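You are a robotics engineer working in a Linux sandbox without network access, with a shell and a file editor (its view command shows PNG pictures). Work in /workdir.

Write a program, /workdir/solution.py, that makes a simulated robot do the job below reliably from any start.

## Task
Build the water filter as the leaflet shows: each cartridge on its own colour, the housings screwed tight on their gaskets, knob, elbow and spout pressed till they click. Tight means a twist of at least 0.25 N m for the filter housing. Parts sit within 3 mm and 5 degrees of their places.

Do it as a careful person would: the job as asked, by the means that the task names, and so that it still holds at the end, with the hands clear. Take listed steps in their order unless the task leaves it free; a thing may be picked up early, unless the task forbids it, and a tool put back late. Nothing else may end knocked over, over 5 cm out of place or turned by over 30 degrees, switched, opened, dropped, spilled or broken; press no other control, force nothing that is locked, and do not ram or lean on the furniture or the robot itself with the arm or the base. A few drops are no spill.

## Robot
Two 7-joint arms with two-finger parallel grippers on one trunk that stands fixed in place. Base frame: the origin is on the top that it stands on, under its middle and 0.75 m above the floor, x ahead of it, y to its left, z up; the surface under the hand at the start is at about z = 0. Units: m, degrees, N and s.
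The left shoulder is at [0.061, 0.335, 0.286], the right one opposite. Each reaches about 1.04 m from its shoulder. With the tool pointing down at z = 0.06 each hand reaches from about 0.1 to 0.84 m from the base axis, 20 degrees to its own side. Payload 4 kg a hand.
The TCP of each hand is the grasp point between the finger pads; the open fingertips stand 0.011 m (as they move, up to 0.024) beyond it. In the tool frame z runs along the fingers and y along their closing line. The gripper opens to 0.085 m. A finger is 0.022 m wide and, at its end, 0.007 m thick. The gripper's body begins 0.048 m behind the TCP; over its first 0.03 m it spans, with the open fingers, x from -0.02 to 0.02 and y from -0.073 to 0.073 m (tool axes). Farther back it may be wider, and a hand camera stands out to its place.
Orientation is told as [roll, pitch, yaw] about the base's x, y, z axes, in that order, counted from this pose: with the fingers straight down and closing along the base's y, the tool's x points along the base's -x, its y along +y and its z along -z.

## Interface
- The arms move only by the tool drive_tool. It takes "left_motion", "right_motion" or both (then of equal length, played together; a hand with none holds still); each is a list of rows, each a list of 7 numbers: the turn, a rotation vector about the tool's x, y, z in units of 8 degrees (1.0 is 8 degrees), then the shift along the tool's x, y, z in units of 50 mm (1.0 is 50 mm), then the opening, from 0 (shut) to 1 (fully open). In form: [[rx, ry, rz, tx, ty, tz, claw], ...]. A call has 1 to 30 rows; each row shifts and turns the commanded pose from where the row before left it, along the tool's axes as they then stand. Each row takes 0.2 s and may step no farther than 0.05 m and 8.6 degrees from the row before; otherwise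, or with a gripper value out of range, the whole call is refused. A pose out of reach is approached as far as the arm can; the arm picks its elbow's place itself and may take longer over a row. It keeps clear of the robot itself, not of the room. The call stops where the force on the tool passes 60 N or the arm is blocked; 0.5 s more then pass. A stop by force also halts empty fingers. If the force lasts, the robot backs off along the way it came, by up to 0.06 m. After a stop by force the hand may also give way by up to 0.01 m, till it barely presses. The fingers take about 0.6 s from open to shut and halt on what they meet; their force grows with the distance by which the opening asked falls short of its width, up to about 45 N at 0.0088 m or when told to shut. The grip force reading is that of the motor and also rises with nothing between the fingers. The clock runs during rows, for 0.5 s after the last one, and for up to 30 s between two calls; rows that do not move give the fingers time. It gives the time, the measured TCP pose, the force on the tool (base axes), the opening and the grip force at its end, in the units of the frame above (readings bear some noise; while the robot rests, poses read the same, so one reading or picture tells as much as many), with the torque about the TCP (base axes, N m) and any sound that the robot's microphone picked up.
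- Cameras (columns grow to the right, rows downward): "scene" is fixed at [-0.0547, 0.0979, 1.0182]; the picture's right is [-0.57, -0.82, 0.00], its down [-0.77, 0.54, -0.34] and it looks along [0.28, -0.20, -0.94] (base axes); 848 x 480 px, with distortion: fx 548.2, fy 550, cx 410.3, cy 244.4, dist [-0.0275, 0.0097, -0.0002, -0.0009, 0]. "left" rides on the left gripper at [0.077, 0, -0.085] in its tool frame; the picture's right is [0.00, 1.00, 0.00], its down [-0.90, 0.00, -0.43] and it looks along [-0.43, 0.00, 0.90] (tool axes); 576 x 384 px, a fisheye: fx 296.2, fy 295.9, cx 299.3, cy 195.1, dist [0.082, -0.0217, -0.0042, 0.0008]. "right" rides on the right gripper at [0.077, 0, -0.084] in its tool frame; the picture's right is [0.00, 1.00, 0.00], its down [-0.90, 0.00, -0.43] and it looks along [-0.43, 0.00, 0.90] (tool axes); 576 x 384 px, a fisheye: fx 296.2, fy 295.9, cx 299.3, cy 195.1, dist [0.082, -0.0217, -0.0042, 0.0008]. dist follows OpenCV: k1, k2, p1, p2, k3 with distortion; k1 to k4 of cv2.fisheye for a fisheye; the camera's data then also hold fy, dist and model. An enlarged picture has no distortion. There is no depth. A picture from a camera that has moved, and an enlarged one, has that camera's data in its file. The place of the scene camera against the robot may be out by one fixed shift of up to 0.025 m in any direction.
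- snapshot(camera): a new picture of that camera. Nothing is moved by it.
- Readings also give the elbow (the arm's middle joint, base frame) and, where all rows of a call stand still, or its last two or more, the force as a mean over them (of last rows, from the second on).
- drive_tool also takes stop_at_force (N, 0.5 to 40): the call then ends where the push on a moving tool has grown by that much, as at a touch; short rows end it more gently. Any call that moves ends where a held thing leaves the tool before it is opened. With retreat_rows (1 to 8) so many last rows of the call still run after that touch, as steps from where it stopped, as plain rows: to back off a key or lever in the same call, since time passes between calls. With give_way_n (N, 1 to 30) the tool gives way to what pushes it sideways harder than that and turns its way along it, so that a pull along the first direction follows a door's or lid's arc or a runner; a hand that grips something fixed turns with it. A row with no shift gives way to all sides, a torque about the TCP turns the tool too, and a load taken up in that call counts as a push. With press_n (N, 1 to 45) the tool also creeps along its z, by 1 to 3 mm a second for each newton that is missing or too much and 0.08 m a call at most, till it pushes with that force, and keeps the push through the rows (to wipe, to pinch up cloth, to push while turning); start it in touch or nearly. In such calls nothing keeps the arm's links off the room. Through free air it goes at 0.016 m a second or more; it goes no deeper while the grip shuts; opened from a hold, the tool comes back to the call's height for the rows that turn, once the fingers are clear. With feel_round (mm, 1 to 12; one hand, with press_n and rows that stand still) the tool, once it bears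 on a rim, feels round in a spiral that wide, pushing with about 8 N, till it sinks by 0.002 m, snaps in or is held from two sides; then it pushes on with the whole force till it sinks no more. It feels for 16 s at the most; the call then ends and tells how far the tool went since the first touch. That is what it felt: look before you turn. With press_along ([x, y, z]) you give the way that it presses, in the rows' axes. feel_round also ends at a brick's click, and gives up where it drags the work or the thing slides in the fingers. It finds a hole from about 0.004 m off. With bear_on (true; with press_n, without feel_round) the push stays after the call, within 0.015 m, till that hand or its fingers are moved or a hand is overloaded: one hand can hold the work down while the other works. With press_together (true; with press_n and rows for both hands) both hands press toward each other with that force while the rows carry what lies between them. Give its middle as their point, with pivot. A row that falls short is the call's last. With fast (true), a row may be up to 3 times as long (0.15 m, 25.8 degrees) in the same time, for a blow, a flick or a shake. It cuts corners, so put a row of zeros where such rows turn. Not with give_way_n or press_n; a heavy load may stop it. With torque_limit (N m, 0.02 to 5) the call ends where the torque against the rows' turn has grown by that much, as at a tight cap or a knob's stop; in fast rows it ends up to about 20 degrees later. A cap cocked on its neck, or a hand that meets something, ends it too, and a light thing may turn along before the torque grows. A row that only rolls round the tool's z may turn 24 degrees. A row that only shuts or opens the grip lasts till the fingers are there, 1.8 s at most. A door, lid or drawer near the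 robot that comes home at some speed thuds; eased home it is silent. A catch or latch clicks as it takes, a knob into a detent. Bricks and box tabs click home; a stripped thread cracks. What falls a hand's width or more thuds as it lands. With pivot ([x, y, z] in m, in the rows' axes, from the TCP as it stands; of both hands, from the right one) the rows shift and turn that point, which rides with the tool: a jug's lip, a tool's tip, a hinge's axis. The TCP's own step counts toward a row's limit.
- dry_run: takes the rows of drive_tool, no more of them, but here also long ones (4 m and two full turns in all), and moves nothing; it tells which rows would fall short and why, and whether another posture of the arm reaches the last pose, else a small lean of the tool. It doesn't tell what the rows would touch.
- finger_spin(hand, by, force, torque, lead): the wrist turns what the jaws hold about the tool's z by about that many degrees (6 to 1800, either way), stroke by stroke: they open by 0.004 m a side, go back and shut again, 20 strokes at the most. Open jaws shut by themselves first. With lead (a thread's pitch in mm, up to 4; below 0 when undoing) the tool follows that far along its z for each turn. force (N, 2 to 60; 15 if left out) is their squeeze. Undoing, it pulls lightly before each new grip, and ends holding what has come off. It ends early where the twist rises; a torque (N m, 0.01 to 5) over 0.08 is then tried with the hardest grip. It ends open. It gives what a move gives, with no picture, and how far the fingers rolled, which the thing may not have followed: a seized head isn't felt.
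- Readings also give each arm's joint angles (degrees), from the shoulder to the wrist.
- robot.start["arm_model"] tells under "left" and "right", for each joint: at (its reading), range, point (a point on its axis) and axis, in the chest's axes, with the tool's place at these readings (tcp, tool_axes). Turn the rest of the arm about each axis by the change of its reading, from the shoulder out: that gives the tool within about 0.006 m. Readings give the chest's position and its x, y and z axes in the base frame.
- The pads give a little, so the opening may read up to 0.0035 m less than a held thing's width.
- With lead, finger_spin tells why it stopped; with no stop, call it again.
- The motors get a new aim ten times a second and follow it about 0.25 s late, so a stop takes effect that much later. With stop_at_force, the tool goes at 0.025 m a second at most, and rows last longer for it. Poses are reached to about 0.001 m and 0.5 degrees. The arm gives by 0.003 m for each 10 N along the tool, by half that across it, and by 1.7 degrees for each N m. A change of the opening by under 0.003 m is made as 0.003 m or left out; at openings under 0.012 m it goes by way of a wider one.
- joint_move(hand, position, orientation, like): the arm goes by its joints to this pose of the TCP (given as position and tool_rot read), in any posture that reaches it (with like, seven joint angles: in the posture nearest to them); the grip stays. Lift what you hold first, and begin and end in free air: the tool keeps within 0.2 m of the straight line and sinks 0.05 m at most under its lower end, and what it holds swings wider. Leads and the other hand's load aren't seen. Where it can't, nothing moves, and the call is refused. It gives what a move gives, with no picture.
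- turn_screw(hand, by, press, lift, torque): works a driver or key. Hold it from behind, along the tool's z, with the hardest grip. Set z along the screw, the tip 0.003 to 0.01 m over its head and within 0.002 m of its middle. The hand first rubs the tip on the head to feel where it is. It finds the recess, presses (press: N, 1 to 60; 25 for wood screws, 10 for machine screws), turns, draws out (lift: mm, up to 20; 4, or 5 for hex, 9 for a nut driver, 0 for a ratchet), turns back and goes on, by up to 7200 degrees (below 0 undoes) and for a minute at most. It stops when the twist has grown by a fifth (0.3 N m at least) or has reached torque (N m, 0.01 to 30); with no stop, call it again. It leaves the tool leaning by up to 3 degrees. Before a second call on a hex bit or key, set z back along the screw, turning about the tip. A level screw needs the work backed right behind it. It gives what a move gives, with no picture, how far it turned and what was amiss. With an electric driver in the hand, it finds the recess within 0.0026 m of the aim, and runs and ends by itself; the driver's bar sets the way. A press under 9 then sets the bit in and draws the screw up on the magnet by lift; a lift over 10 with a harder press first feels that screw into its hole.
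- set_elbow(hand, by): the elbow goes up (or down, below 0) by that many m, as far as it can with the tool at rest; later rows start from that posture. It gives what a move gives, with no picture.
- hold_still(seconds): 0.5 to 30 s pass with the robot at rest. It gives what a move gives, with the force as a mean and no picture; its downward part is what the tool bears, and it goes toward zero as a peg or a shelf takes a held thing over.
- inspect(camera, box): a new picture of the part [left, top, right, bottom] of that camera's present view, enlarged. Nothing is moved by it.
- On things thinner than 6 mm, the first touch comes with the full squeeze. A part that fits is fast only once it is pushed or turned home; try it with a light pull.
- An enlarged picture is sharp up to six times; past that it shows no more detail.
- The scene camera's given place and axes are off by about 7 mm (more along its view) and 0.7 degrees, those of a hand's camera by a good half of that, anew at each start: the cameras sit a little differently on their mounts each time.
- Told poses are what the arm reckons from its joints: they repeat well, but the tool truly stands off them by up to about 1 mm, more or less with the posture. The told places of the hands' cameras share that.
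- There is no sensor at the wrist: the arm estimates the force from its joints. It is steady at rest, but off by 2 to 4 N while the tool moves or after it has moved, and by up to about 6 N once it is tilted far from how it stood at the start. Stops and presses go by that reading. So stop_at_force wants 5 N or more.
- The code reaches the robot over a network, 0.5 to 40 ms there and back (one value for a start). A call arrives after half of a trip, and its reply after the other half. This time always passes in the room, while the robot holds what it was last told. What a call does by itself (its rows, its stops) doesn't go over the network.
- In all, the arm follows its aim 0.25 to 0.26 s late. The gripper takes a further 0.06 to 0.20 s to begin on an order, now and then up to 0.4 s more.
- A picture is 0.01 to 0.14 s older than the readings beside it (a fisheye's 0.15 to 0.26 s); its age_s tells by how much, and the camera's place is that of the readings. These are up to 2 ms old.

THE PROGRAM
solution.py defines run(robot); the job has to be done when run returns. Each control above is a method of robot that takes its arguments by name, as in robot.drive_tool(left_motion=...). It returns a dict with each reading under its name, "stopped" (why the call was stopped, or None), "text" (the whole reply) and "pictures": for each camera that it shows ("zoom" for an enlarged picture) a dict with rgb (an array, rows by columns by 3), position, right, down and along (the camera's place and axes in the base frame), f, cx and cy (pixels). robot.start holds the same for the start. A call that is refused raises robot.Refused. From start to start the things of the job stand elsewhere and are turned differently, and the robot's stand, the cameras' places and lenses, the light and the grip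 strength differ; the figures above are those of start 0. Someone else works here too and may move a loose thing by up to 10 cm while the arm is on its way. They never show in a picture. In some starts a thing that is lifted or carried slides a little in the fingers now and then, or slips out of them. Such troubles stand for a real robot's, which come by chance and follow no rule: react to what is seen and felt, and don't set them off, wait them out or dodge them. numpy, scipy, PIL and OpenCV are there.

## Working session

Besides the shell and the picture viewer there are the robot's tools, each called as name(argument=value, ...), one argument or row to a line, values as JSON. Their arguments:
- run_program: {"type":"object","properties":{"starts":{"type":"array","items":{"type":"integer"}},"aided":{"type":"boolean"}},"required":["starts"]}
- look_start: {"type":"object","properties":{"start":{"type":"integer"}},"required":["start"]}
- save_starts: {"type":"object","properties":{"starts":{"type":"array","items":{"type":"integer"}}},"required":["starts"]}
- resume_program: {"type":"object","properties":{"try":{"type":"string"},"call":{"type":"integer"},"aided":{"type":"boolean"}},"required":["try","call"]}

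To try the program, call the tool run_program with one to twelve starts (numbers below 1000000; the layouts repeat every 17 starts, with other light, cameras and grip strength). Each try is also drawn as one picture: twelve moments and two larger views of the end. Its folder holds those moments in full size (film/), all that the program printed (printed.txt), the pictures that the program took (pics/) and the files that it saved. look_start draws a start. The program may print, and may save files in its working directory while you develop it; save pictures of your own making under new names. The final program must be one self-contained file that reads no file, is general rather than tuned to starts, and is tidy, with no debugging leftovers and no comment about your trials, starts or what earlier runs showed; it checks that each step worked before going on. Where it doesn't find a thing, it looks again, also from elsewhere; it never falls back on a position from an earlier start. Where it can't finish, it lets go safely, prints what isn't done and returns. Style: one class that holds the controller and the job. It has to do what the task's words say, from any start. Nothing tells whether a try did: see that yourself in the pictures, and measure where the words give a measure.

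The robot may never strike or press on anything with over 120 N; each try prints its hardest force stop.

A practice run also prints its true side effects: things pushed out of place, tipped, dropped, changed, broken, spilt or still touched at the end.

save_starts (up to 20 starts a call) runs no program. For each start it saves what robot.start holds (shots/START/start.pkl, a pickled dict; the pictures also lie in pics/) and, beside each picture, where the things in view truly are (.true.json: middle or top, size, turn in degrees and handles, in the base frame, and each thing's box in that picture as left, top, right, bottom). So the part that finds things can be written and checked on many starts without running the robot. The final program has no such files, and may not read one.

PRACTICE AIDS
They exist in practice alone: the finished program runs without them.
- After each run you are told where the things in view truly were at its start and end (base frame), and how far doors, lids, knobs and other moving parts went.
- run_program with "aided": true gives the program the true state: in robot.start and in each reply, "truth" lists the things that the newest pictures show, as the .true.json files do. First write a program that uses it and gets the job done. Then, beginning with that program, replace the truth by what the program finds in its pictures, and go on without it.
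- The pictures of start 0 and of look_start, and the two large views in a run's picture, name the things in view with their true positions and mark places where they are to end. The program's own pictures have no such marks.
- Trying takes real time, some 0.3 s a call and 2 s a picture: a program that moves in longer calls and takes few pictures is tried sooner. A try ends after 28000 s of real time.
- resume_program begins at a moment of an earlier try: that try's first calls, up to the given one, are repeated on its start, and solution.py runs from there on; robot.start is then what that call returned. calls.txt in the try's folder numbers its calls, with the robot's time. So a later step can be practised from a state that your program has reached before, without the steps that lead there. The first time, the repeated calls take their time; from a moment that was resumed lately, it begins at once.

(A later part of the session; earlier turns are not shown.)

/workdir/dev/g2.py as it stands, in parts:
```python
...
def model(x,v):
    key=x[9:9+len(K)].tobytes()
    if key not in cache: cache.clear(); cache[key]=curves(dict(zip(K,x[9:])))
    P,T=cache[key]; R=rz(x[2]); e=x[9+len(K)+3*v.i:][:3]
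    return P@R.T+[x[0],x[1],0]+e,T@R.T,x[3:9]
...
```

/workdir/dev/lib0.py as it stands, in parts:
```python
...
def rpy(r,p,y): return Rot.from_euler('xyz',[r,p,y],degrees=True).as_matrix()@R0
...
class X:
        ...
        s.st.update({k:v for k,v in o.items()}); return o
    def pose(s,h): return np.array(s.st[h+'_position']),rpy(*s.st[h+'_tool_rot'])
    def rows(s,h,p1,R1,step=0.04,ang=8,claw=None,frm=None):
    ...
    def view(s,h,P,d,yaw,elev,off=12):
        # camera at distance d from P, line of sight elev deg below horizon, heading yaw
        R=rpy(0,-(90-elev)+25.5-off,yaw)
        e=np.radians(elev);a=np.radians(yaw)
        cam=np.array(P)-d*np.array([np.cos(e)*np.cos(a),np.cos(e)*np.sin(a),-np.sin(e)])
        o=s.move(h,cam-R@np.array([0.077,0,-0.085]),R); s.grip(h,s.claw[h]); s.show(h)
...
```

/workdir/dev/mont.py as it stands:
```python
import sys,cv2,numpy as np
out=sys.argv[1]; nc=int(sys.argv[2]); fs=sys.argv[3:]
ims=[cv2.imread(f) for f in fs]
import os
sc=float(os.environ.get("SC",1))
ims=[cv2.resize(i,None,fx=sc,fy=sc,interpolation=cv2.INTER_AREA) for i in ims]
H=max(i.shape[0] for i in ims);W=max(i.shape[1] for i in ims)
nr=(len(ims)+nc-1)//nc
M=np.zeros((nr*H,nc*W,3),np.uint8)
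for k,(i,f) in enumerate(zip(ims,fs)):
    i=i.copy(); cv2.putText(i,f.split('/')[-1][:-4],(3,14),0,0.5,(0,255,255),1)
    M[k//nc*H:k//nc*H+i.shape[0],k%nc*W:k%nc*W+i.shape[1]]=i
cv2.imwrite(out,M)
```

```bash
cd /workdir; python3 - <<'E'
import pickle,numpy as np
exec(open('dev/lib0.py').read().split('class X')[0])
np.set_printoptions(precision=4,suppress=True)
for s in (0,1,2,3,8,12,13):
  d=pickle.load(open(f'shots/{s}/start.pkl','rb'))
  for h in('left','right'):
    R=rpy(*d[h+'_tool_rot']);p=d['pictures'][h]
    print(s,h,R.T@(p['position']-d[h+'_position']),R.T@p['along'],p['f'],p['cx'],p['cy'],p['rgb'].shape,p['model'],p['dist'][:2])
E
mkdir -p src; cat > src/a_geom.py <<'E'
"""Builds the water filter of the leaflet with two arms and their hand cameras.

Things are found by matching wire models to the edges in enlarged pictures. Each grasp is planned
for reach and clearance at both ends, and each part is measured in the fingers before it is fitted.
Poses are 4 x 4 matrices, lengths are in m and angles in degrees.
"""
from types import SimpleNamespace as Record

import cv2
import numpy as np
from scipy.spatial.transform import Rotation

inv, norm = np.linalg.inv, np.linalg.norm
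X, Y, Z = np.eye(3)
HANDS = ("left", "right")


# ---------------------------------------------------------------- geometry

def shift(x=0.0, y=0.0, z=0.0):
    """Translations; the arguments may be arrays."""
    xyz = np.stack(np.broadcast_arrays(x, y, z), -1)
    pose = np.tile(np.eye(4), xyz.shape[:-1] + (1, 1))
    pose[..., :3, 3] = xyz
    return pose


def turn(axis, degrees):
    """Rotations about an axis; the angle may be an array."""
    vectors = np.radians(degrees)[..., None] * np.asarray(axis, float)
    pose = np.tile(np.eye(4), vectors.shape[:-1] + (1, 1))
    pose[..., :3, :3] = Rotation.from_rotvec(vectors.reshape(-1, 3)).as_matrix().reshape(vectors.shape + (3,))
    return pose


def frame(position, axes):
    pose = shift(*position)
    pose[:3, :3] = axes
    return pose


def moved(pose, step):
    """The pose shifted by step[:3] and turned about its own origin by the rotation vector step[3:]."""
    return frame(pose[:3, 3] + step[:3], Rotation.from_rotvec(step[3:]).as_matrix() @ pose[:3, :3])


def apply(pose, points):
    return np.asarray(points, float) @ np.swapaxes(pose[..., :3, :3], -1, -2) + (
        pose[..., None, :3, 3] if np.ndim(points) > 1 else pose[..., :3, 3])


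def rotation_between(a, b):
    """The rotation vector, in degrees and in a's axes, that turns a into b."""
    return Rotation.from_matrix(a[:3, :3].T @ b[:3, :3]).as_rotvec(degrees=True)


def distance(a, b):
    return norm(a[..., :3, 3] - b[..., :3, 3], axis=-1)


def lean(pose):
    """The angle between a pose's z axis and the vertical."""
    return np.degrees(np.arccos(np.clip(pose[..., 2, 2], -1, 1)))


def heading(vector):
    return np.degrees(np.arctan2(vector[..., 1], vector[..., 0]))


def wrap(degrees):
    return (degrees + 180) % 360 - 180


DOWN = turn(Y, 180)


# ---------------------------------------------------------------- arm kinematics

def arm_layout(model, chest):
    """Shoulder place, link lengths and joint senses, from the arm stretched out at zero angles."""
    pose, points, axes = chest, [], []
    for point, axis, at in zip(model["point"], model["axis"], model["at"]):
        points.append(apply(pose, point))
        axes.append(pose[:3, :3] @ axis)
        pose = pose @ shift(*point) @ turn(np.array(axis) / norm(axis), -at) @ inv(shift(*point))
    heights = [points[1][2], points[3][2], points[5][2], apply(pose, model["tcp"])[2]]
    return Record(shoulder=np.array([*points[0][:2], heights[0]]), links=np.diff(heights),
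                  sense=np.sign([axis[2 - i % 2] for i, axis in enumerate(axes)]),
                  limits=np.array(model["range"], float))


def arm_forward(arm, joints):
    """The elbow, wrist and tool poses at these joint angles."""
    angles = np.moveaxis(np.asarray(joints) * arm.sense, -1, 0)
    elbow = shift(*arm.shoulder) @ turn(Z, angles[0]) @ turn(Y, angles[1]) @ shift(z=arm.links[0])
    wrist = elbow @ turn(Z, angles[2]) @ turn(Y, angles[3]) @ shift(z=arm.links[1])
    tool = wrist @ turn(Z, angles[4]) @ turn(Y, angles[5]) @ shift(z=arm.links[2]) @ turn(Z, angles[6] + 180)
    return elbow, wrist, tool


def arm_inverse(arm, tool):
    """Elbow-up joint angles for tool poses, and by how many degrees they keep off limits and singularities."""
    upper, fore, hand = arm.links
    span = tool[..., :3, 3] - hand * tool[..., :3, 2] - arm.shoulder
    radius = np.hypot(span[..., 0], span[..., 1])
    bend = np.arccos(np.clip((norm(span, axis=-1) ** 2 - upper ** 2 - fore ** 2) / (2 * upper * fore), -1, 1))
    lift = np.arctan2(radius, span[..., 2]) - np.arctan2(fore * np.sin(bend), upper + fore * np.cos(bend))
    swing, bend, lift = heading(span), np.degrees(bend), np.degrees(lift)
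    rest = np.swapaxes(turn(Z, swing) @ turn(Y, lift + bend), -1, -2) @ tool @ turn(Z, 180)
    twist, flex = heading(rest[..., :3, 2]), lean(rest)
    roll = np.degrees(np.arctan2(rest[..., 2, 1], -rest[..., 2, 0]))
    joints = np.stack([swing, lift, 0 * swing, bend, twist, flex, roll], -1) * arm.sense
    room = np.minimum(joints - arm.limits[:, 0], arm.limits[:, 1] - joints)
    room[..., [0, 4, 6]] -= [25, 50, 12]
    return joints, np.minimum(room.min(-1), np.minimum(bend - 20, flex - 12))


def fingertip(opening):
    """How far the fingertips stand beyond the TCP at this opening."""
    return np.sqrt(0.0571 ** 2 - (opening / 2 - 0.0049) ** 2) - 0.0325


# ---------------------------------------------------------------- pictures

def make_view(picture, hand, told, tool, mount, opening):
    """An enlarged (pinhole) picture with its corrected camera pose."""
    rgb = picture["rgb"].astype(np.float32)
    log = np.log(cv2.GaussianBlur(rgb, (0, 0), 0.9) + 0.25 * rgb.mean() + 1)
    return Record(rgb=rgb, log=log, f=picture["f"], centre=np.array([picture["cx"], picture["cy"]]), hand=hand,
                  told=told, tool=tool, camera=tool @ mount, opening=opening, edges=None)


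def camera_pose(picture):
    axes = np.array([picture["right"], picture["down"], picture["along"]]).T
    return frame(picture["position"], Rotation.from_matrix(axes).as_matrix())


def pixels(view, points):
    local = apply(inv(view.camera), points)
    return view.centre + view.f * local[..., :2] / np.maximum(local[..., 2:], 1e-3)


def sample(image, at):
    at = at.astype(np.float32)
    return cv2.remap(image, at[..., 0], at[..., 1], cv2.INTER_LINEAR, borderMode=cv2.BORDER_REPLICATE)
E
cat > dev/core0.py <<'E'
class Core:
    def __init__(self, robot):
        self.robot, self.state = robot, dict(robot.start)
        chest = frame(self.state["chest position"], np.array(self.state["chest axes"]).T)
        self.arms = {h: arm_layout(self.state["arm_model"][h], chest) for h in HANDS}
        self.lens = {h: self.state["pictures"][h] for h in HANDS}
        self.nominal = {h: inv(self.tool(h)) @ camera_pose(self.lens[h]) for h in HANDS}
        self.mount = dict(self.nominal)
        self.aim = {h: self.tool(h) for h in HANDS}
        self.claw = {h: 1.0 for h in HANDS}
        self.views=[]
    def tool(self, hand):
        axes = Rotation.from_euler("xyz", self.state[hand + "_tool_rot"], degrees=True).as_matrix()
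        return frame(self.state[hand + "_position"], axes) @ DOWN
    def drive(self, hand, goal, opening=None, **options):
        start = self.aim[hand]
        if opening is not None: self.claw[hand] = opening / 0.085
        spin, way = rotation_between(start, goal), goal[:3, 3] - start[:3, 3]
        count = int(max(1, np.ceil(norm(way) / 0.04), np.ceil(norm(spin) / 8)))
        rows = [[*(spin / count / 8), *((start @ turn(spin / count, i))[:3, :3].T @ way / count / 0.05), self.claw[hand]] for i in range(count)]
        rows += [[0] * 6 + [self.claw[hand]]]
        self.state.update(self.robot.drive_tool(**{hand + "_motion": np.array(rows, float).tolist()}, **options))
        self.aim[hand] = self.tool(hand) if self.state["stopped"] else goal
    def jm(self,hand,goal):
        q,room=arm_inverse(self.arms[hand],goal)
        q0=np.array(self.state[hand+'_joint angles'])
        path=arm_forward(self.arms[hand],np.linspace(q0,q,20))[2]
        self.state.update(self.robot.joint_move(hand=hand,position=goal[:3,3].tolist(),orientation=Rotation.from_matrix((goal@DOWN)[:3,:3]).as_euler('xyz',degrees=True).tolist(),like=q.tolist()))
        self.aim[hand]=goal
        print(hand,self.state['time_s'],q.round().tolist(),round(room),np.abs(q-self.state[hand+'_joint angles']).max().round(1),'minz',path[:,2,3].min().round(3),'maxx',path[:,0,3].max().round(3),self.state['stopped'],file=LOG,flush=True)
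    def shoot(self,hand,box):
        self.robot.hold_still(seconds=0.5)
        pic=self.robot.inspect(camera=hand,box=box)['pictures']['zoom']
        told=camera_pose(pic)
        self.views.append(dict(hand=hand,told=told,tool=told@inv(self.nominal[hand]),nominal=self.nominal[hand],opening=self.state[hand+'_gripper_width']))
        import pickle; pickle.dump(self.views,open('views.pkl','wb'))
    def over(self,hand,xy,head,h=0.45,pitch=11):
        R=turn(Z,head)@turn(Y,pitch)@DOWN
        R[:3,3]=np.array([*xy,h])-R[:3,:3]@self.mount[hand][:3,3]
        return R
LOG=open('log.txt','w')
def run(robot):
    c=Core(robot)
    for h in HANDS:
        p=c.aim[h][:3,3]; c.drive(h,frame([min(p[0],0.38),p[1],0.38],c.aim[h][:3,:3]))
    az=lambda h,xy: heading(np.array(xy)-c.arms[h].shoulder[:2])+180
    def st(h,xy,d=0,**k): c.jm(h,c.over(h,xy,az(h,xy)+d,**k)); c.shoot(h,[138,0,438,300])
    def fing(h):
        c.shoot(h,[120,210,240,330]); c.shoot(h,[360,210,480,330])
    st('right',(0.33,-0.52)); fing('right')
    st('right',(0.16,-0.6))
    st('left',(0.32,0.17)); fing('left')
    st('left',(0.34,-0.14),h=0.42)
    st('left',(0.32,-0.14),90,h=0.42)
    c.jm('left',c.over('left',(0.3,0.3),180))
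    st('right',(0.34,-0.17),h=0.42)
    st('right',(0.34,-0.17),-100,h=0.42)
E
cat src/a_geom.py dev/core0.py > solution.py
```

```text
0 left [ 0.0767 -0.0002 -0.0844] [-0.4299  0.0003  0.9028] 296.2 299.3 195.1 (384, 576, 3) fisheye [ 0.082  -0.0217]
0 right [ 0.0764 -0.001  -0.0831] [-0.4303  0.0014  0.9028] 296.2 299.3 195.1 (384, 576, 3) fisheye [ 0.082  -0.0217]
1 left [ 0.077  -0.0002 -0.0845] [-0.4302  0.0002  0.9028] 296.2 299.3 195.1 (384, 576, 3) fisheye [ 0.082  -0.0217]
1 right [ 0.0771 -0.0005 -0.0836] [-0.4297 -0.0008  0.903 ] 296.2 299.3 195.1 (384, 576, 3) fisheye [ 0.082  -0.0217]
2 left [ 0.0771  0.0001 -0.0844] [-0.4304  0.      0.9027] 296.2 299.3 195.1 (384, 576, 3) fisheye [ 0.082  -0.0217]
2 right [ 0.0771  0.001  -0.0836] [-0.4307 -0.      0.9025] 296.2 299.3 195.1 (384, 576, 3) fisheye [ 0.082  -0.0217]
3 left [ 0.0765  0.     -0.0845] [-0.4299 -0.0002  0.9028] 296.2 299.3 195.1 (384, 576, 3) fisheye [ 0.082  -0.0217]
3 right [ 0.0762 -0.0008 -0.0836] [-0.4299 -0.0001  0.9029] 296.2 299.3 195.1 (384, 576, 3) fisheye [ 0.082  -0.0217]
8 left [ 0.0767  0.     -0.0846] [-0.4302  0.0005  0.9028] 296.2 299.3 195.1 (384, 576, 3) fisheye [ 0.082  -0.0217]
8 right [ 0.0767  0.0005 -0.0838] [-0.4293  0.0001  0.9032] 296.2 299.3 195.1 (384, 576, 3) fisheye [ 0.082  -0.0217]
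12 left [ 0.077   0.0002 -0.0842] [-0.4301 -0.0009  0.9027] 296.2 299.3 195.1 (384, 576, 3) fisheye [ 0.082  -0.0217]
12 right [ 0.0761  0.0002 -0.0832] [-0.4303 -0.0011  0.9027] 296.2 299.3 195.1 (384, 576, 3) fisheye [ 0.082  -0.0217]
13 left [ 0.0764  0.0001 -0.0844] [-0.4301 -0.001   0.9028] 296.2 299.3 195.1 (384, 576, 3) fisheye [ 0.082  -0.0217]
13 right [ 0.0765 -0.0008 -0.0834] [-0.4305 -0.      0.9026] 296.2 299.3 195.1 (384, 576, 3) fisheye [ 0.082  -0.0217]
```

run_program(
  starts=[0,8,15],
)

```text
start 0: the program crashed; ended at 27 s after 19 calls; force stops 0; side effects: none; picture: runs/010_start0/film.png
truly, at the start (base frame, m): water filter base middle [0.334, -0.084, 0.028], turned 14.0 degrees; housing gasket middle [0.342, 0.175, 0.014], turned 1.0 degrees; sediment cartridge middle [0.24, 0.257, 0.047], turned 1.0 degrees; housing gasket middle [0.34, 0.259, 0.014], turned 1.0 degrees; carbon cartridge middle [0.238, 0.341, 0.047], turned 1.0 degrees; housing gasket middle [0.338, 0.343, 0.014], turned 1.0 degrees; mineral cartridge middle [0.242, 0.173, 0.047], turned 1.0 degrees; filter housing middle [0.253, -0.269, 0.054], turned 180.0 degrees; filter housing middle [0.253, -0.355, 0.054], turned 180.0 degrees; filter housing middle [0.289, -0.439, 0.032], turned -166.0 degrees; swivel spout middle [0.355, -0.436, 0.073], turned -180.0 degrees; inlet elbow middle [0.355, -0.339, 0.023], turned 180.0 degrees; tap knob middle [0.355, -0.265, 0.015], turned 180.0 degrees; water filter leaflet middle [0.608, -0.053, 0.133], turned -87.0 degrees; filter housing tray middle [0.305, -0.355, 0.011], turned 180.0 degrees; filter cartridge tray middle [0.298, 0.258, 0.006], turned 1.0 degrees
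truly, at the end (base frame, m): water filter base middle [0.334, -0.084, 0.028], turned 14.0 degrees; housing gasket middle [0.342, 0.175, 0.014], turned 1.0 degrees; sediment cartridge middle [0.24, 0.257, 0.047], turned 1.0 degrees; housing gasket middle [0.34, 0.259, 0.014], turned 1.0 degrees; carbon cartridge middle [0.238, 0.341, 0.047], turned 1.0 degrees; housing gasket middle [0.338, 0.343, 0.014], turned 1.0 degrees; mineral cartridge middle [0.242, 0.173, 0.047], turned 1.0 degrees; filter housing middle [0.253, -0.269, 0.054], turned 180.0 degrees; filter housing middle [0.253, -0.355, 0.054], turned 180.0 degrees; filter housing middle [0.289, -0.439, 0.032], turned -166.0 degrees; swivel spout middle [0.355, -0.436, 0.073], turned -180.0 degrees; inlet elbow middle [0.355, -0.339, 0.023], turned 180.0 degrees; tap knob middle [0.355, -0.265, 0.015], turned 180.0 degrees; filter cartridge tray middle [0.298, 0.258, 0.006], turned 1.0 degrees; filter housing tray middle [0.305, -0.355, 0.011], turned 180.0 degrees
truly, parts that move: spray bottle trigger turns from 0 (shut) to 20 (open) degrees: -0 at the start, -0 to -0 on the way, -0 at the end
Traceback (most recent call last):
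  File "solution.py", line 198, in run
    st('left',(0.34,-0.14),h=0.42)
    ~~^^^^^^^^^^^^^^^^^^^^^^^^^^^^
TypeError: run.<locals>.st() got multiple values for argument 'h'

start 8: the program crashed; ended at 28 s after 19 calls; force stops 0; side effects: none; picture: runs/010_start8/film.png
truly, at the start (base frame, m): water filter base middle [0.309, -0.192, 0.028], turned -93.0 degrees; housing gasket middle [0.294, 0.02, 0.014], turned 3.0 degrees; sediment cartridge middle [0.19, 0.099, 0.047], turned 3.0 degrees; housing gasket middle [0.29, 0.104, 0.014], turned 3.0 degrees; carbon cartridge middle [0.185, 0.183, 0.047], turned 3.0 degrees; housing gasket middle [0.285, 0.188, 0.014], turned 3.0 degrees; mineral cartridge middle [0.194, 0.015, 0.047], turned 3.0 degrees; filter housing middle [0.203, -0.414, 0.054], turned -179.0 degrees; filter housing middle [0.014, -0.427, 0.028], turned -25.0 degrees; filter housing middle [0.089, -0.644, 0.028], turned 95.0 degrees; swivel spout middle [0.307, -0.581, 0.073], turned -179.0 degrees; inlet elbow middle [0.306, -0.483, 0.023], turned -179.0 degrees; tap knob middle [0.305, -0.409, 0.015], turned -179.0 degrees; water filter leaflet middle [0.519, -0.128, 0.133], turned -91.0 degrees; filter housing tray middle [0.256, -0.5, 0.011], turned -179.0 degrees; filter cartridge tray middle [0.248, 0.102, 0.006], turned 3.0 degrees
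truly, at the end (base frame, m): water filter base middle [0.309, -0.192, 0.028], turned -93.0 degrees; housing gasket middle [0.294, 0.02, 0.014], turned 3.0 degrees; sediment cartridge middle [0.19, 0.099, 0.047], turned 3.0 degrees; housing gasket middle [0.29, 0.104, 0.014], turned 3.0 degrees; carbon cartridge middle [0.185, 0.183, 0.047], turned 3.0 degrees; housing gasket middle [0.285, 0.188, 0.014], turned 3.0 degrees; mineral cartridge middle [0.194, 0.015, 0.047], turned 3.0 degrees; filter housing middle [0.203, -0.414, 0.054], turned -179.0 degrees; filter housing middle [0.014, -0.427, 0.028], turned -25.0 degrees; filter housing middle [0.089, -0.644, 0.028], turned 95.0 degrees; swivel spout middle [0.307, -0.581, 0.073], turned -179.0 degrees; inlet elbow middle [0.306, -0.483, 0.023], turned -179.0 degrees; tap knob middle [0.305, -0.409, 0.015], turned -179.0 degrees; filter cartridge tray middle [0.248, 0.102, 0.006], turned 3.0 degrees; filter housing tray middle [0.256, -0.5, 0.011], turned -179.0 degrees
Traceback (most recent call last):
  File "solution.py", line 198, in run
    st('left',(0.34,-0.14),h=0.42)
    ~~^^^^^^^^^^^^^^^^^^^^^^^^^^^^
TypeError: run.<locals>.st() got multiple values for argument 'h'

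start 15: the program crashed; ended at 26 s after 19 calls; force stops 0; side effects: none; picture: runs/010_start15/film.png
truly, at the start (base frame, m): water filter base middle [0.268, -0.196, 0.028], turned 115.0 degrees; housing gasket middle [0.238, 0.046, 0.014], turned -1.0 degrees; sediment cartridge middle [0.138, 0.131, 0.047], turned -1.0 degrees; housing gasket middle [0.238, 0.13, 0.014], turned -1.0 degrees; carbon cartridge middle [0.139, 0.215, 0.047], turned -1.0 degrees; housing gasket middle [0.239, 0.214, 0.014], turned -1.0 degrees; mineral cartridge middle [0.138, 0.047, 0.047], turned -1.0 degrees; filter housing middle [0.153, -0.419, 0.054], turned 180.0 degrees; filter housing middle [0.14, -0.52, 0.032], turned -92.0 degrees; filter housing middle [0.111, -0.681, 0.028], turned -82.0 degrees; swivel spout middle [0.255, -0.586, 0.073], turned -180.0 degrees; inlet elbow middle [0.255, -0.489, 0.023], turned 180.0 degrees; tap knob middle [0.255, -0.415, 0.015], turned 180.0 degrees; water filter leaflet middle [0.532, -0.139, 0.133], turned -88.0 degrees; spray bottle trigger middle [0.4, -0.849, 0.097], turned to -0.0 degrees (shut 0.0, open 20.0); filter housing tray middle [0.205, -0.505, 0.011], turned 180.0 degrees
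truly, at the end (base frame, m): water filter base middle [0.268, -0.196, 0.028], turned 115.0 degrees; housing gasket middle [0.238, 0.046, 0.014], turned -1.0 degrees; sediment cartridge middle [0.138, 0.131, 0.047], turned -1.0 degrees; housing gasket middle [0.238, 0.13, 0.014], turned -1.0 degrees; carbon cartridge middle [0.139, 0.215, 0.047], turned -1.0 degrees; housing gasket middle [0.239, 0.214, 0.014], turned -1.0 degrees; mineral cartridge middle [0.138, 0.047, 0.047], turned -1.0 degrees; filter housing middle [0.153, -0.419, 0.054], turned 180.0 degrees; filter housing middle [0.14, -0.52, 0.032], turned -92.0 degrees; filter housing middle [0.111, -0.681, 0.028], turned -82.0 degrees; swivel spout middle [0.255, -0.586, 0.073], turned -180.0 degrees; inlet elbow middle [0.255, -0.489, 0.023], turned 180.0 degrees; tap knob middle [0.255, -0.415, 0.015], turned 180.0 degrees; filter housing tray middle [0.205, -0.505, 0.011], turned 180.0 degrees; filter cartridge tray middle [0.196, 0.131, 0.006], turned -1.0 degrees
truly, parts that move: spray bottle trigger turns from 0 (shut) to 20 (open) degrees: -0 at the start, -0 to -0 on the way, -0 at the end
Traceback (most recent call last):
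  File "solution.py", line 198, in run
    st('left',(0.34,-0.14),h=0.42)
    ~~^^^^^^^^^^^^^^^^^^^^^^^^^^^^
TypeError: run.<locals>.st() got multiple values for argument 'h'
```

```bash
cd /workdir; cat runs/010_start8/log.txt; sed -i 's/def st(h,xy,d=0,\*\*k): c.jm(h,c.over(h,xy,az(h,xy)+d,\*\*k)); c.shoot(h,/def st(a,xy,d=0,**k): c.jm(a,c.over(a,xy,az(a,xy)+d,**k)); c.shoot(a,/; s/nominal=self.nominal\[hand\],/nominal=self.nominal[hand],read=self.tool(hand),/' dev/core0.py
cat >> dev/core0.py <<'E'
    if abs(robot.start['left_position'][0]-0.4491)<0.002:
        G=shift(0.3,-0.2,0.3)@DOWN@turn(Z,90)
        c.jm('right',G)
        cam=frame([0.3,0.15,0.34],np.array([[1,0,0],[0,0,1],[0,-1,0]]).T@np.eye(3))
        cam=frame([0.3,0.15,0.34],np.array([[1,0,0],[0,0,1],[0,-1,0]]).T)@turn(X,-14)
        c.jm('left',cam@inv(c.mount['left']))
        for w in (0.085,0.056,0.0):
            c.drive('right',G,w); c.shoot('left',[210,30,390,210])
        c.jm('right',shift(0.3,-0.2,0.3)@DOWN@turn(Z,180)); c.shoot('left',[210,30,390,210])
E
cat src/a_geom.py dev/core0.py > solution.py; cat > dev/mock0.py <<'E'
import pickle,numpy as np,runpy,sys,os
from scipy.spatial.transform import Rotation
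class R:
    def __init__(s,n): s.start=pickle.load(open(f'/workdir/shots/{n}/start.pkl','rb'))
    def __getattr__(s,k):
        return lambda **a: dict(s.start,pictures={'zoom':s.start['pictures']['left']})
os.makedirs('/tmp/m',exist_ok=True); os.chdir('/tmp/m')
runpy.run_path('/workdir/solution.py')['run'](R(0)); print(open('log.txt').read())
E
python3 dev/mock0.py | cut -c1-70
```

```text
right 11.6 [-35.0, -14.0, 0.0, 111.0, 0.0, 72.0, -0.0] 34 0.9 minz 0.32 maxx 0.397 None
right 16.8 [-70.0, -20.0, 0.0, 114.0, 0.0, 75.0, -0.0] 31 2.7 minz 0.353 maxx 0.281 None
left 25.0 [32.0, -17.0, -0.0, 113.0, -0.0, 73.0, 0.0] 32 2.2 minz 0.352 maxx 0.382 None
right 0.0 [-35.0, -14.0, 0.0, 110.0, -0.0, 72.0, 0.0] 35 148.4 minz 0.
right 0.0 [-70.0, -20.0, 0.0, 114.0, -0.0, 75.0, 0.0] 31 183.0 minz 0.
left 0.0 [32.0, -17.0, -0.0, 113.0, 0.0, 73.0, -0.0] 32 141.1 minz 0.3
left 0.0 [59.0, 17.0, -0.0, 85.0, 0.0, 68.0, -0.0] 49 141.0 minz 0.304
left 0.0 [73.0, 34.0, -0.0, 57.0, 11.0, 91.0, -102.0] 26 243.5 minz 0.
left 0.0 [14.0, -27.0, -0.0, 118.0, 3.0, 78.0, -14.0] 27 155.2 minz 0.
right 0.0 [29.0, -14.0, -0.0, 116.0, -0.0, 67.0, 0.0] 29 131.5 minz 0.
right 0.0 [49.0, 8.0, -0.0, 96.0, 10.0, 82.0, -121.0] 35 252.5 minz 0.
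right 0.0 [28.0, -4.0, -0.0, 111.0, 0.0, 72.0, 62.0] 34 84.6 minz 0.3 
left 0.0 [-6.0, 6.0, 0.0, 135.0, -78.0, 85.0, -39.0] 10 180.0 minz 0.2
right 0.0 [28.0, -4.0, -0.0, 111.0, 0.0, 72.0, -28.0] 34 160.2 minz 0.
```

run_program(
  starts=[0,8,11,15],
)

```text
start 0: the program ran to its end; ended at 83 s after 46 calls; force stops 0; side effects: none; picture: runs/011_start0/film.png
truly, at the start (base frame, m): water filter base middle [0.334, -0.084, 0.028], turned 14.0 degrees; housing gasket middle [0.342, 0.175, 0.014], turned 1.0 degrees; sediment cartridge middle [0.24, 0.257, 0.047], turned 1.0 degrees; housing gasket middle [0.34, 0.259, 0.014], turned 1.0 degrees; carbon cartridge middle [0.238, 0.341, 0.047], turned 1.0 degrees; housing gasket middle [0.338, 0.343, 0.014], turned 1.0 degrees; mineral cartridge middle [0.242, 0.173, 0.047], turned 1.0 degrees; filter housing middle [0.253, -0.269, 0.054], turned 180.0 degrees; filter housing middle [0.253, -0.355, 0.054], turned 180.0 degrees; filter housing middle [0.289, -0.439, 0.032], turned -166.0 degrees; swivel spout middle [0.355, -0.436, 0.073], turned -180.0 degrees; inlet elbow middle [0.355, -0.339, 0.023], turned 180.0 degrees; tap knob middle [0.355, -0.265, 0.015], turned 180.0 degrees; water filter leaflet middle [0.608, -0.053, 0.133], turned -87.0 degrees; filter housing tray middle [0.305, -0.355, 0.011], turned 180.0 degrees; filter cartridge tray middle [0.298, 0.258, 0.006], turned 1.0 degrees
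truly, at the end (base frame, m): water filter base middle [0.334, -0.084, 0.028], turned 14.0 degrees; housing gasket middle [0.342, 0.175, 0.014], turned 1.0 degrees; sediment cartridge middle [0.24, 0.257, 0.047], turned 1.0 degrees; housing gasket middle [0.34, 0.259, 0.014], turned 1.0 degrees; carbon cartridge middle [0.238, 0.341, 0.047], turned 1.0 degrees; housing gasket middle [0.338, 0.343, 0.014], turned 1.0 degrees; mineral cartridge middle [0.242, 0.173, 0.047], turned 1.0 degrees; filter housing middle [0.253, -0.269, 0.054], turned 180.0 degrees; filter housing middle [0.253, -0.355, 0.054], turned 180.0 degrees; filter housing middle [0.289, -0.439, 0.032], turned -166.0 degrees; swivel spout middle [0.355, -0.436, 0.073], turned -180.0 degrees; inlet elbow middle [0.355, -0.339, 0.023], turned 180.0 degrees; tap knob middle [0.355, -0.265, 0.015], turned 180.0 degrees; filter housing tray middle [0.305, -0.355, 0.011], turned 180.0 degrees; water filter leaflet middle [0.608, -0.053, 0.133], turned -87.0 degrees; filter cartridge tray middle [0.298, 0.258, 0.006], turned 1.0 degrees
truly, parts that move: spray bottle trigger turns from 0 (shut) to 20 (open) degrees: -0 at the start, -0 to -0 on the way, -0 at the end

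start 8: the program ran to its end; ended at 57 s after 32 calls; force stops 0; side effects: none; picture: runs/011_start8/film.png
truly, at the start (base frame, m): water filter base middle [0.309, -0.192, 0.028], turned -93.0 degrees; housing gasket middle [0.294, 0.02, 0.014], turned 3.0 degrees; sediment cartridge middle [0.19, 0.099, 0.047], turned 3.0 degrees; housing gasket middle [0.29, 0.104, 0.014], turned 3.0 degrees; carbon cartridge middle [0.185, 0.183, 0.047], turned 3.0 degrees; housing gasket middle [0.285, 0.188, 0.014], turned 3.0 degrees; mineral cartridge middle [0.194, 0.015, 0.047], turned 3.0 degrees; filter housing middle [0.203, -0.414, 0.054], turned -179.0 degrees; filter housing middle [0.014, -0.427, 0.028], turned -25.0 degrees; filter housing middle [0.089, -0.644, 0.028], turned 95.0 degrees; swivel spout middle [0.307, -0.581, 0.073], turned -179.0 degrees; inlet elbow middle [0.306, -0.483, 0.023], turned -179.0 degrees; tap knob middle [0.305, -0.409, 0.015], turned -179.0 degrees; water filter leaflet middle [0.519, -0.128, 0.133], turned -91.0 degrees; filter housing tray middle [0.256, -0.5, 0.011], turned -179.0 degrees; filter cartridge tray middle [0.248, 0.102, 0.006], turned 3.0 degrees
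truly, at the end (base frame, m): water filter base middle [0.309, -0.192, 0.028], turned -93.0 degrees; housing gasket middle [0.294, 0.02, 0.014], turned 3.0 degrees; sediment cartridge middle [0.19, 0.099, 0.047], turned 3.0 degrees; housing gasket middle [0.29, 0.104, 0.014], turned 3.0 degrees; carbon cartridge middle [0.185, 0.183, 0.047], turned 3.0 degrees; housing gasket middle [0.285, 0.188, 0.014], turned 3.0 degrees; mineral cartridge middle [0.194, 0.015, 0.047], turned 3.0 degrees; filter housing middle [0.203, -0.414, 0.054], turned -179.0 degrees; filter housing middle [0.014, -0.427, 0.028], turned -25.0 degrees; filter housing middle [0.089, -0.644, 0.028], turned 95.0 degrees; swivel spout middle [0.307, -0.581, 0.073], turned -179.0 degrees; inlet elbow middle [0.306, -0.483, 0.023], turned -179.0 degrees; tap knob middle [0.305, -0.409, 0.015], turned -179.0 degrees; water filter leaflet middle [0.519, -0.128, 0.133], turned -91.0 degrees; filter cartridge tray middle [0.248, 0.102, 0.006], turned 3.0 degrees

start 11: the program ran to its end; ended at 57 s after 32 calls; force stops 0; side effects: none; picture: runs/011_start11/film.png
truly, at the start (base frame, m): water filter base middle [0.298, -0.188, 0.028], turned 25.0 degrees; housing gasket middle [0.296, 0.035, 0.014], turned 5.0 degrees; sediment cartridge middle [0.188, 0.11, 0.047], turned 5.0 degrees; housing gasket middle [0.288, 0.119, 0.014], turned 5.0 degrees; carbon cartridge middle [0.18, 0.193, 0.047], turned 5.0 degrees; housing gasket middle [0.28, 0.203, 0.014], turned 5.0 degrees; mineral cartridge middle [0.196, 0.026, 0.047], turned 5.0 degrees; filter housing middle [0.203, -0.419, 0.054], turned 180.0 degrees; filter housing middle [0.101, -0.543, 0.028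], turned -36.0 degrees; filter housing middle [0.217, -0.54, 0.032], turned -54.0 degrees; swivel spout middle [0.305, -0.586, 0.073], turned -180.0 degrees; inlet elbow middle [0.305, -0.489, 0.023], turned 180.0 degrees; tap knob middle [0.305, -0.415, 0.015], turned 180.0 degrees; filter housing tray middle [0.255, -0.505, 0.011], turned 180.0 degrees; water filter leaflet middle [0.577, -0.237, 0.133], turned -88.0 degrees; spray bottle trigger middle [0.45, -0.849, 0.097], turned to -0.0 degrees (shut 0.0, open 20.0)
truly, at the end (base frame, m): water filter base middle [0.298, -0.188, 0.028], turned 25.0 degrees; housing gasket middle [0.296, 0.035, 0.014], turned 5.0 degrees; sediment cartridge middle [0.188, 0.11, 0.047], turned 5.0 degrees; housing gasket middle [0.288, 0.119, 0.014], turned 5.0 degrees; carbon cartridge middle [0.18, 0.193, 0.047], turned 5.0 degrees; housing gasket middle [0.28, 0.203, 0.014], turned 5.0 degrees; mineral cartridge middle [0.196, 0.026, 0.047], turned 5.0 degrees; filter housing middle [0.203, -0.419, 0.054], turned 180.0 degrees; filter housing middle [0.101, -0.543, 0.028], turned -36.0 degrees; filter housing middle [0.217, -0.54, 0.032], turned -54.0 degrees; swivel spout middle [0.305, -0.586, 0.073], turned -180.0 degrees; inlet elbow middle [0.305, -0.489, 0.023], turned 180.0 degrees; tap knob middle [0.305, -0.415, 0.015], turned 180.0 degrees; water filter leaflet middle [0.577, -0.237, 0.133], turned -88.0 degrees; filter cartridge tray middle [0.246, 0.115, 0.006], turned 5.0 degrees
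truly, parts that move: spray bottle trigger turns from 0 (shut) to 20 (open) degrees: -0 at the start, -0 to -0 on the way, -0 at the end

start 15: the program ran to its end; ended at 55 s after 32 calls; force stops 0; side effects: none; picture: runs/011_start15/film.png
truly, at the start (base frame, m): water filter base middle [0.268, -0.196, 0.028], turned 115.0 degrees; housing gasket middle [0.238, 0.046, 0.014], turned -1.0 degrees; sediment cartridge middle [0.138, 0.131, 0.047], turned -1.0 degrees; housing gasket middle [0.238, 0.13, 0.014], turned -1.0 degrees; carbon cartridge middle [0.139, 0.215, 0.047], turned -1.0 degrees; housing gasket middle [0.239, 0.214, 0.014], turned -1.0 degrees; mineral cartridge middle [0.138, 0.047, 0.047], turned -1.0 degrees; filter housing middle [0.153, -0.419, 0.054], turned 180.0 degrees; filter housing middle [0.14, -0.52, 0.032], turned -92.0 degrees; filter housing middle [0.111, -0.681, 0.028], turned -82.0 degrees; swivel spout middle [0.255, -0.586, 0.073], turned -180.0 degrees; inlet elbow middle [0.255, -0.489, 0.023], turned 180.0 degrees; tap knob middle [0.255, -0.415, 0.015], turned 180.0 degrees; water filter leaflet middle [0.532, -0.139, 0.133], turned -88.0 degrees; spray bottle trigger middle [0.4, -0.849, 0.097], turned to -0.0 degrees (shut 0.0, open 20.0); filter housing tray middle [0.205, -0.505, 0.011], turned 180.0 degrees
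truly, at the end (base frame, m): water filter base middle [0.268, -0.196, 0.028], turned 115.0 degrees; housing gasket middle [0.238, 0.046, 0.014], turned -1.0 degrees; sediment cartridge middle [0.138, 0.131, 0.047], turned -1.0 degrees; housing gasket middle [0.238, 0.13, 0.014], turned -1.0 degrees; carbon cartridge middle [0.139, 0.215, 0.047], turned -1.0 degrees; housing gasket middle [0.239, 0.214, 0.014], turned -1.0 degrees; mineral cartridge middle [0.138, 0.047, 0.047], turned -1.0 degrees; filter housing middle [0.153, -0.419, 0.054], turned 180.0 degrees; filter housing middle [0.14, -0.52, 0.032], turned -92.0 degrees; filter housing middle [0.111, -0.681, 0.028], turned -82.0 degrees; swivel spout middle [0.255, -0.586, 0.073], turned -180.0 degrees; inlet elbow middle [0.255, -0.489, 0.023], turned 180.0 degrees; tap knob middle [0.255, -0.415, 0.015], turned 180.0 degrees; water filter leaflet middle [0.532, -0.139, 0.133], turned -88.0 degrees; filter cartridge tray middle [0.196, 0.131, 0.006], turned -1.0 degrees
truly, parts that move: spray bottle trigger turns from 0 (shut) to 20 (open) degrees: -0 at the start, -0 to -0 on the way, -0 at the end
```

```bash
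cd /workdir; python3 - <<'E'
import pickle,numpy as np
np.set_printoptions(precision=4,suppress=True)
for s in (8,11):
  V=pickle.load(open(f'runs/011_start{s}/views.pkl','rb'))
  for v in V: print(v['hand'],(np.linalg.inv(v['read'])@v['told'])[:3,3],end='; ')
  print()
E
Z=(runs/011_start0/pics/*zoom.png); SC=0.7 python3 dev/mont.py pics/a.png 4 ${Z[@]:11:4}; Z=(runs/011_start8/pics/*zoom.png); Y=(runs/011_start15/pics/*zoom.png);  SC=0.6 python3 dev/mont.py pics/b.png 4 ${Z[@]:0:5} ${Z[7]} ${Z[9]} ${Y[3]}
```

```text
right [ 0.0767 -0.0006 -0.084 ]; right [ 0.0767 -0.0006 -0.084 ]; right [ 0.0766 -0.0007 -0.084 ]; right [ 0.0763 -0.0009 -0.0836]; left [ 0.0768  0.0002 -0.0848]; left [ 0.0768  0.0002 -0.0848]; left [ 0.0768  0.0002 -0.0848]; left [ 0.0763 -0.0005 -0.085 ]; left [ 0.0772 -0.0004 -0.0846]; right [ 0.0769  0.0001 -0.0837]; right [ 0.0762 -0.0004 -0.0836]; 
right [ 0.0773 -0.0006 -0.0837]; right [ 0.0773 -0.0006 -0.0836]; right [ 0.0773 -0.0006 -0.0837]; right [ 0.077  -0.0012 -0.0834]; left [ 0.0769 -0.0001 -0.0844]; left [ 0.0769 -0.0001 -0.0844]; left [ 0.0769 -0.0001 -0.0844]; left [ 0.0769 -0.0002 -0.085 ]; left [ 0.0772 -0.0001 -0.084 ]; right [ 0.077   0.0007 -0.0835]; right [ 0.0767 -0.0005 -0.0835]; 
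```

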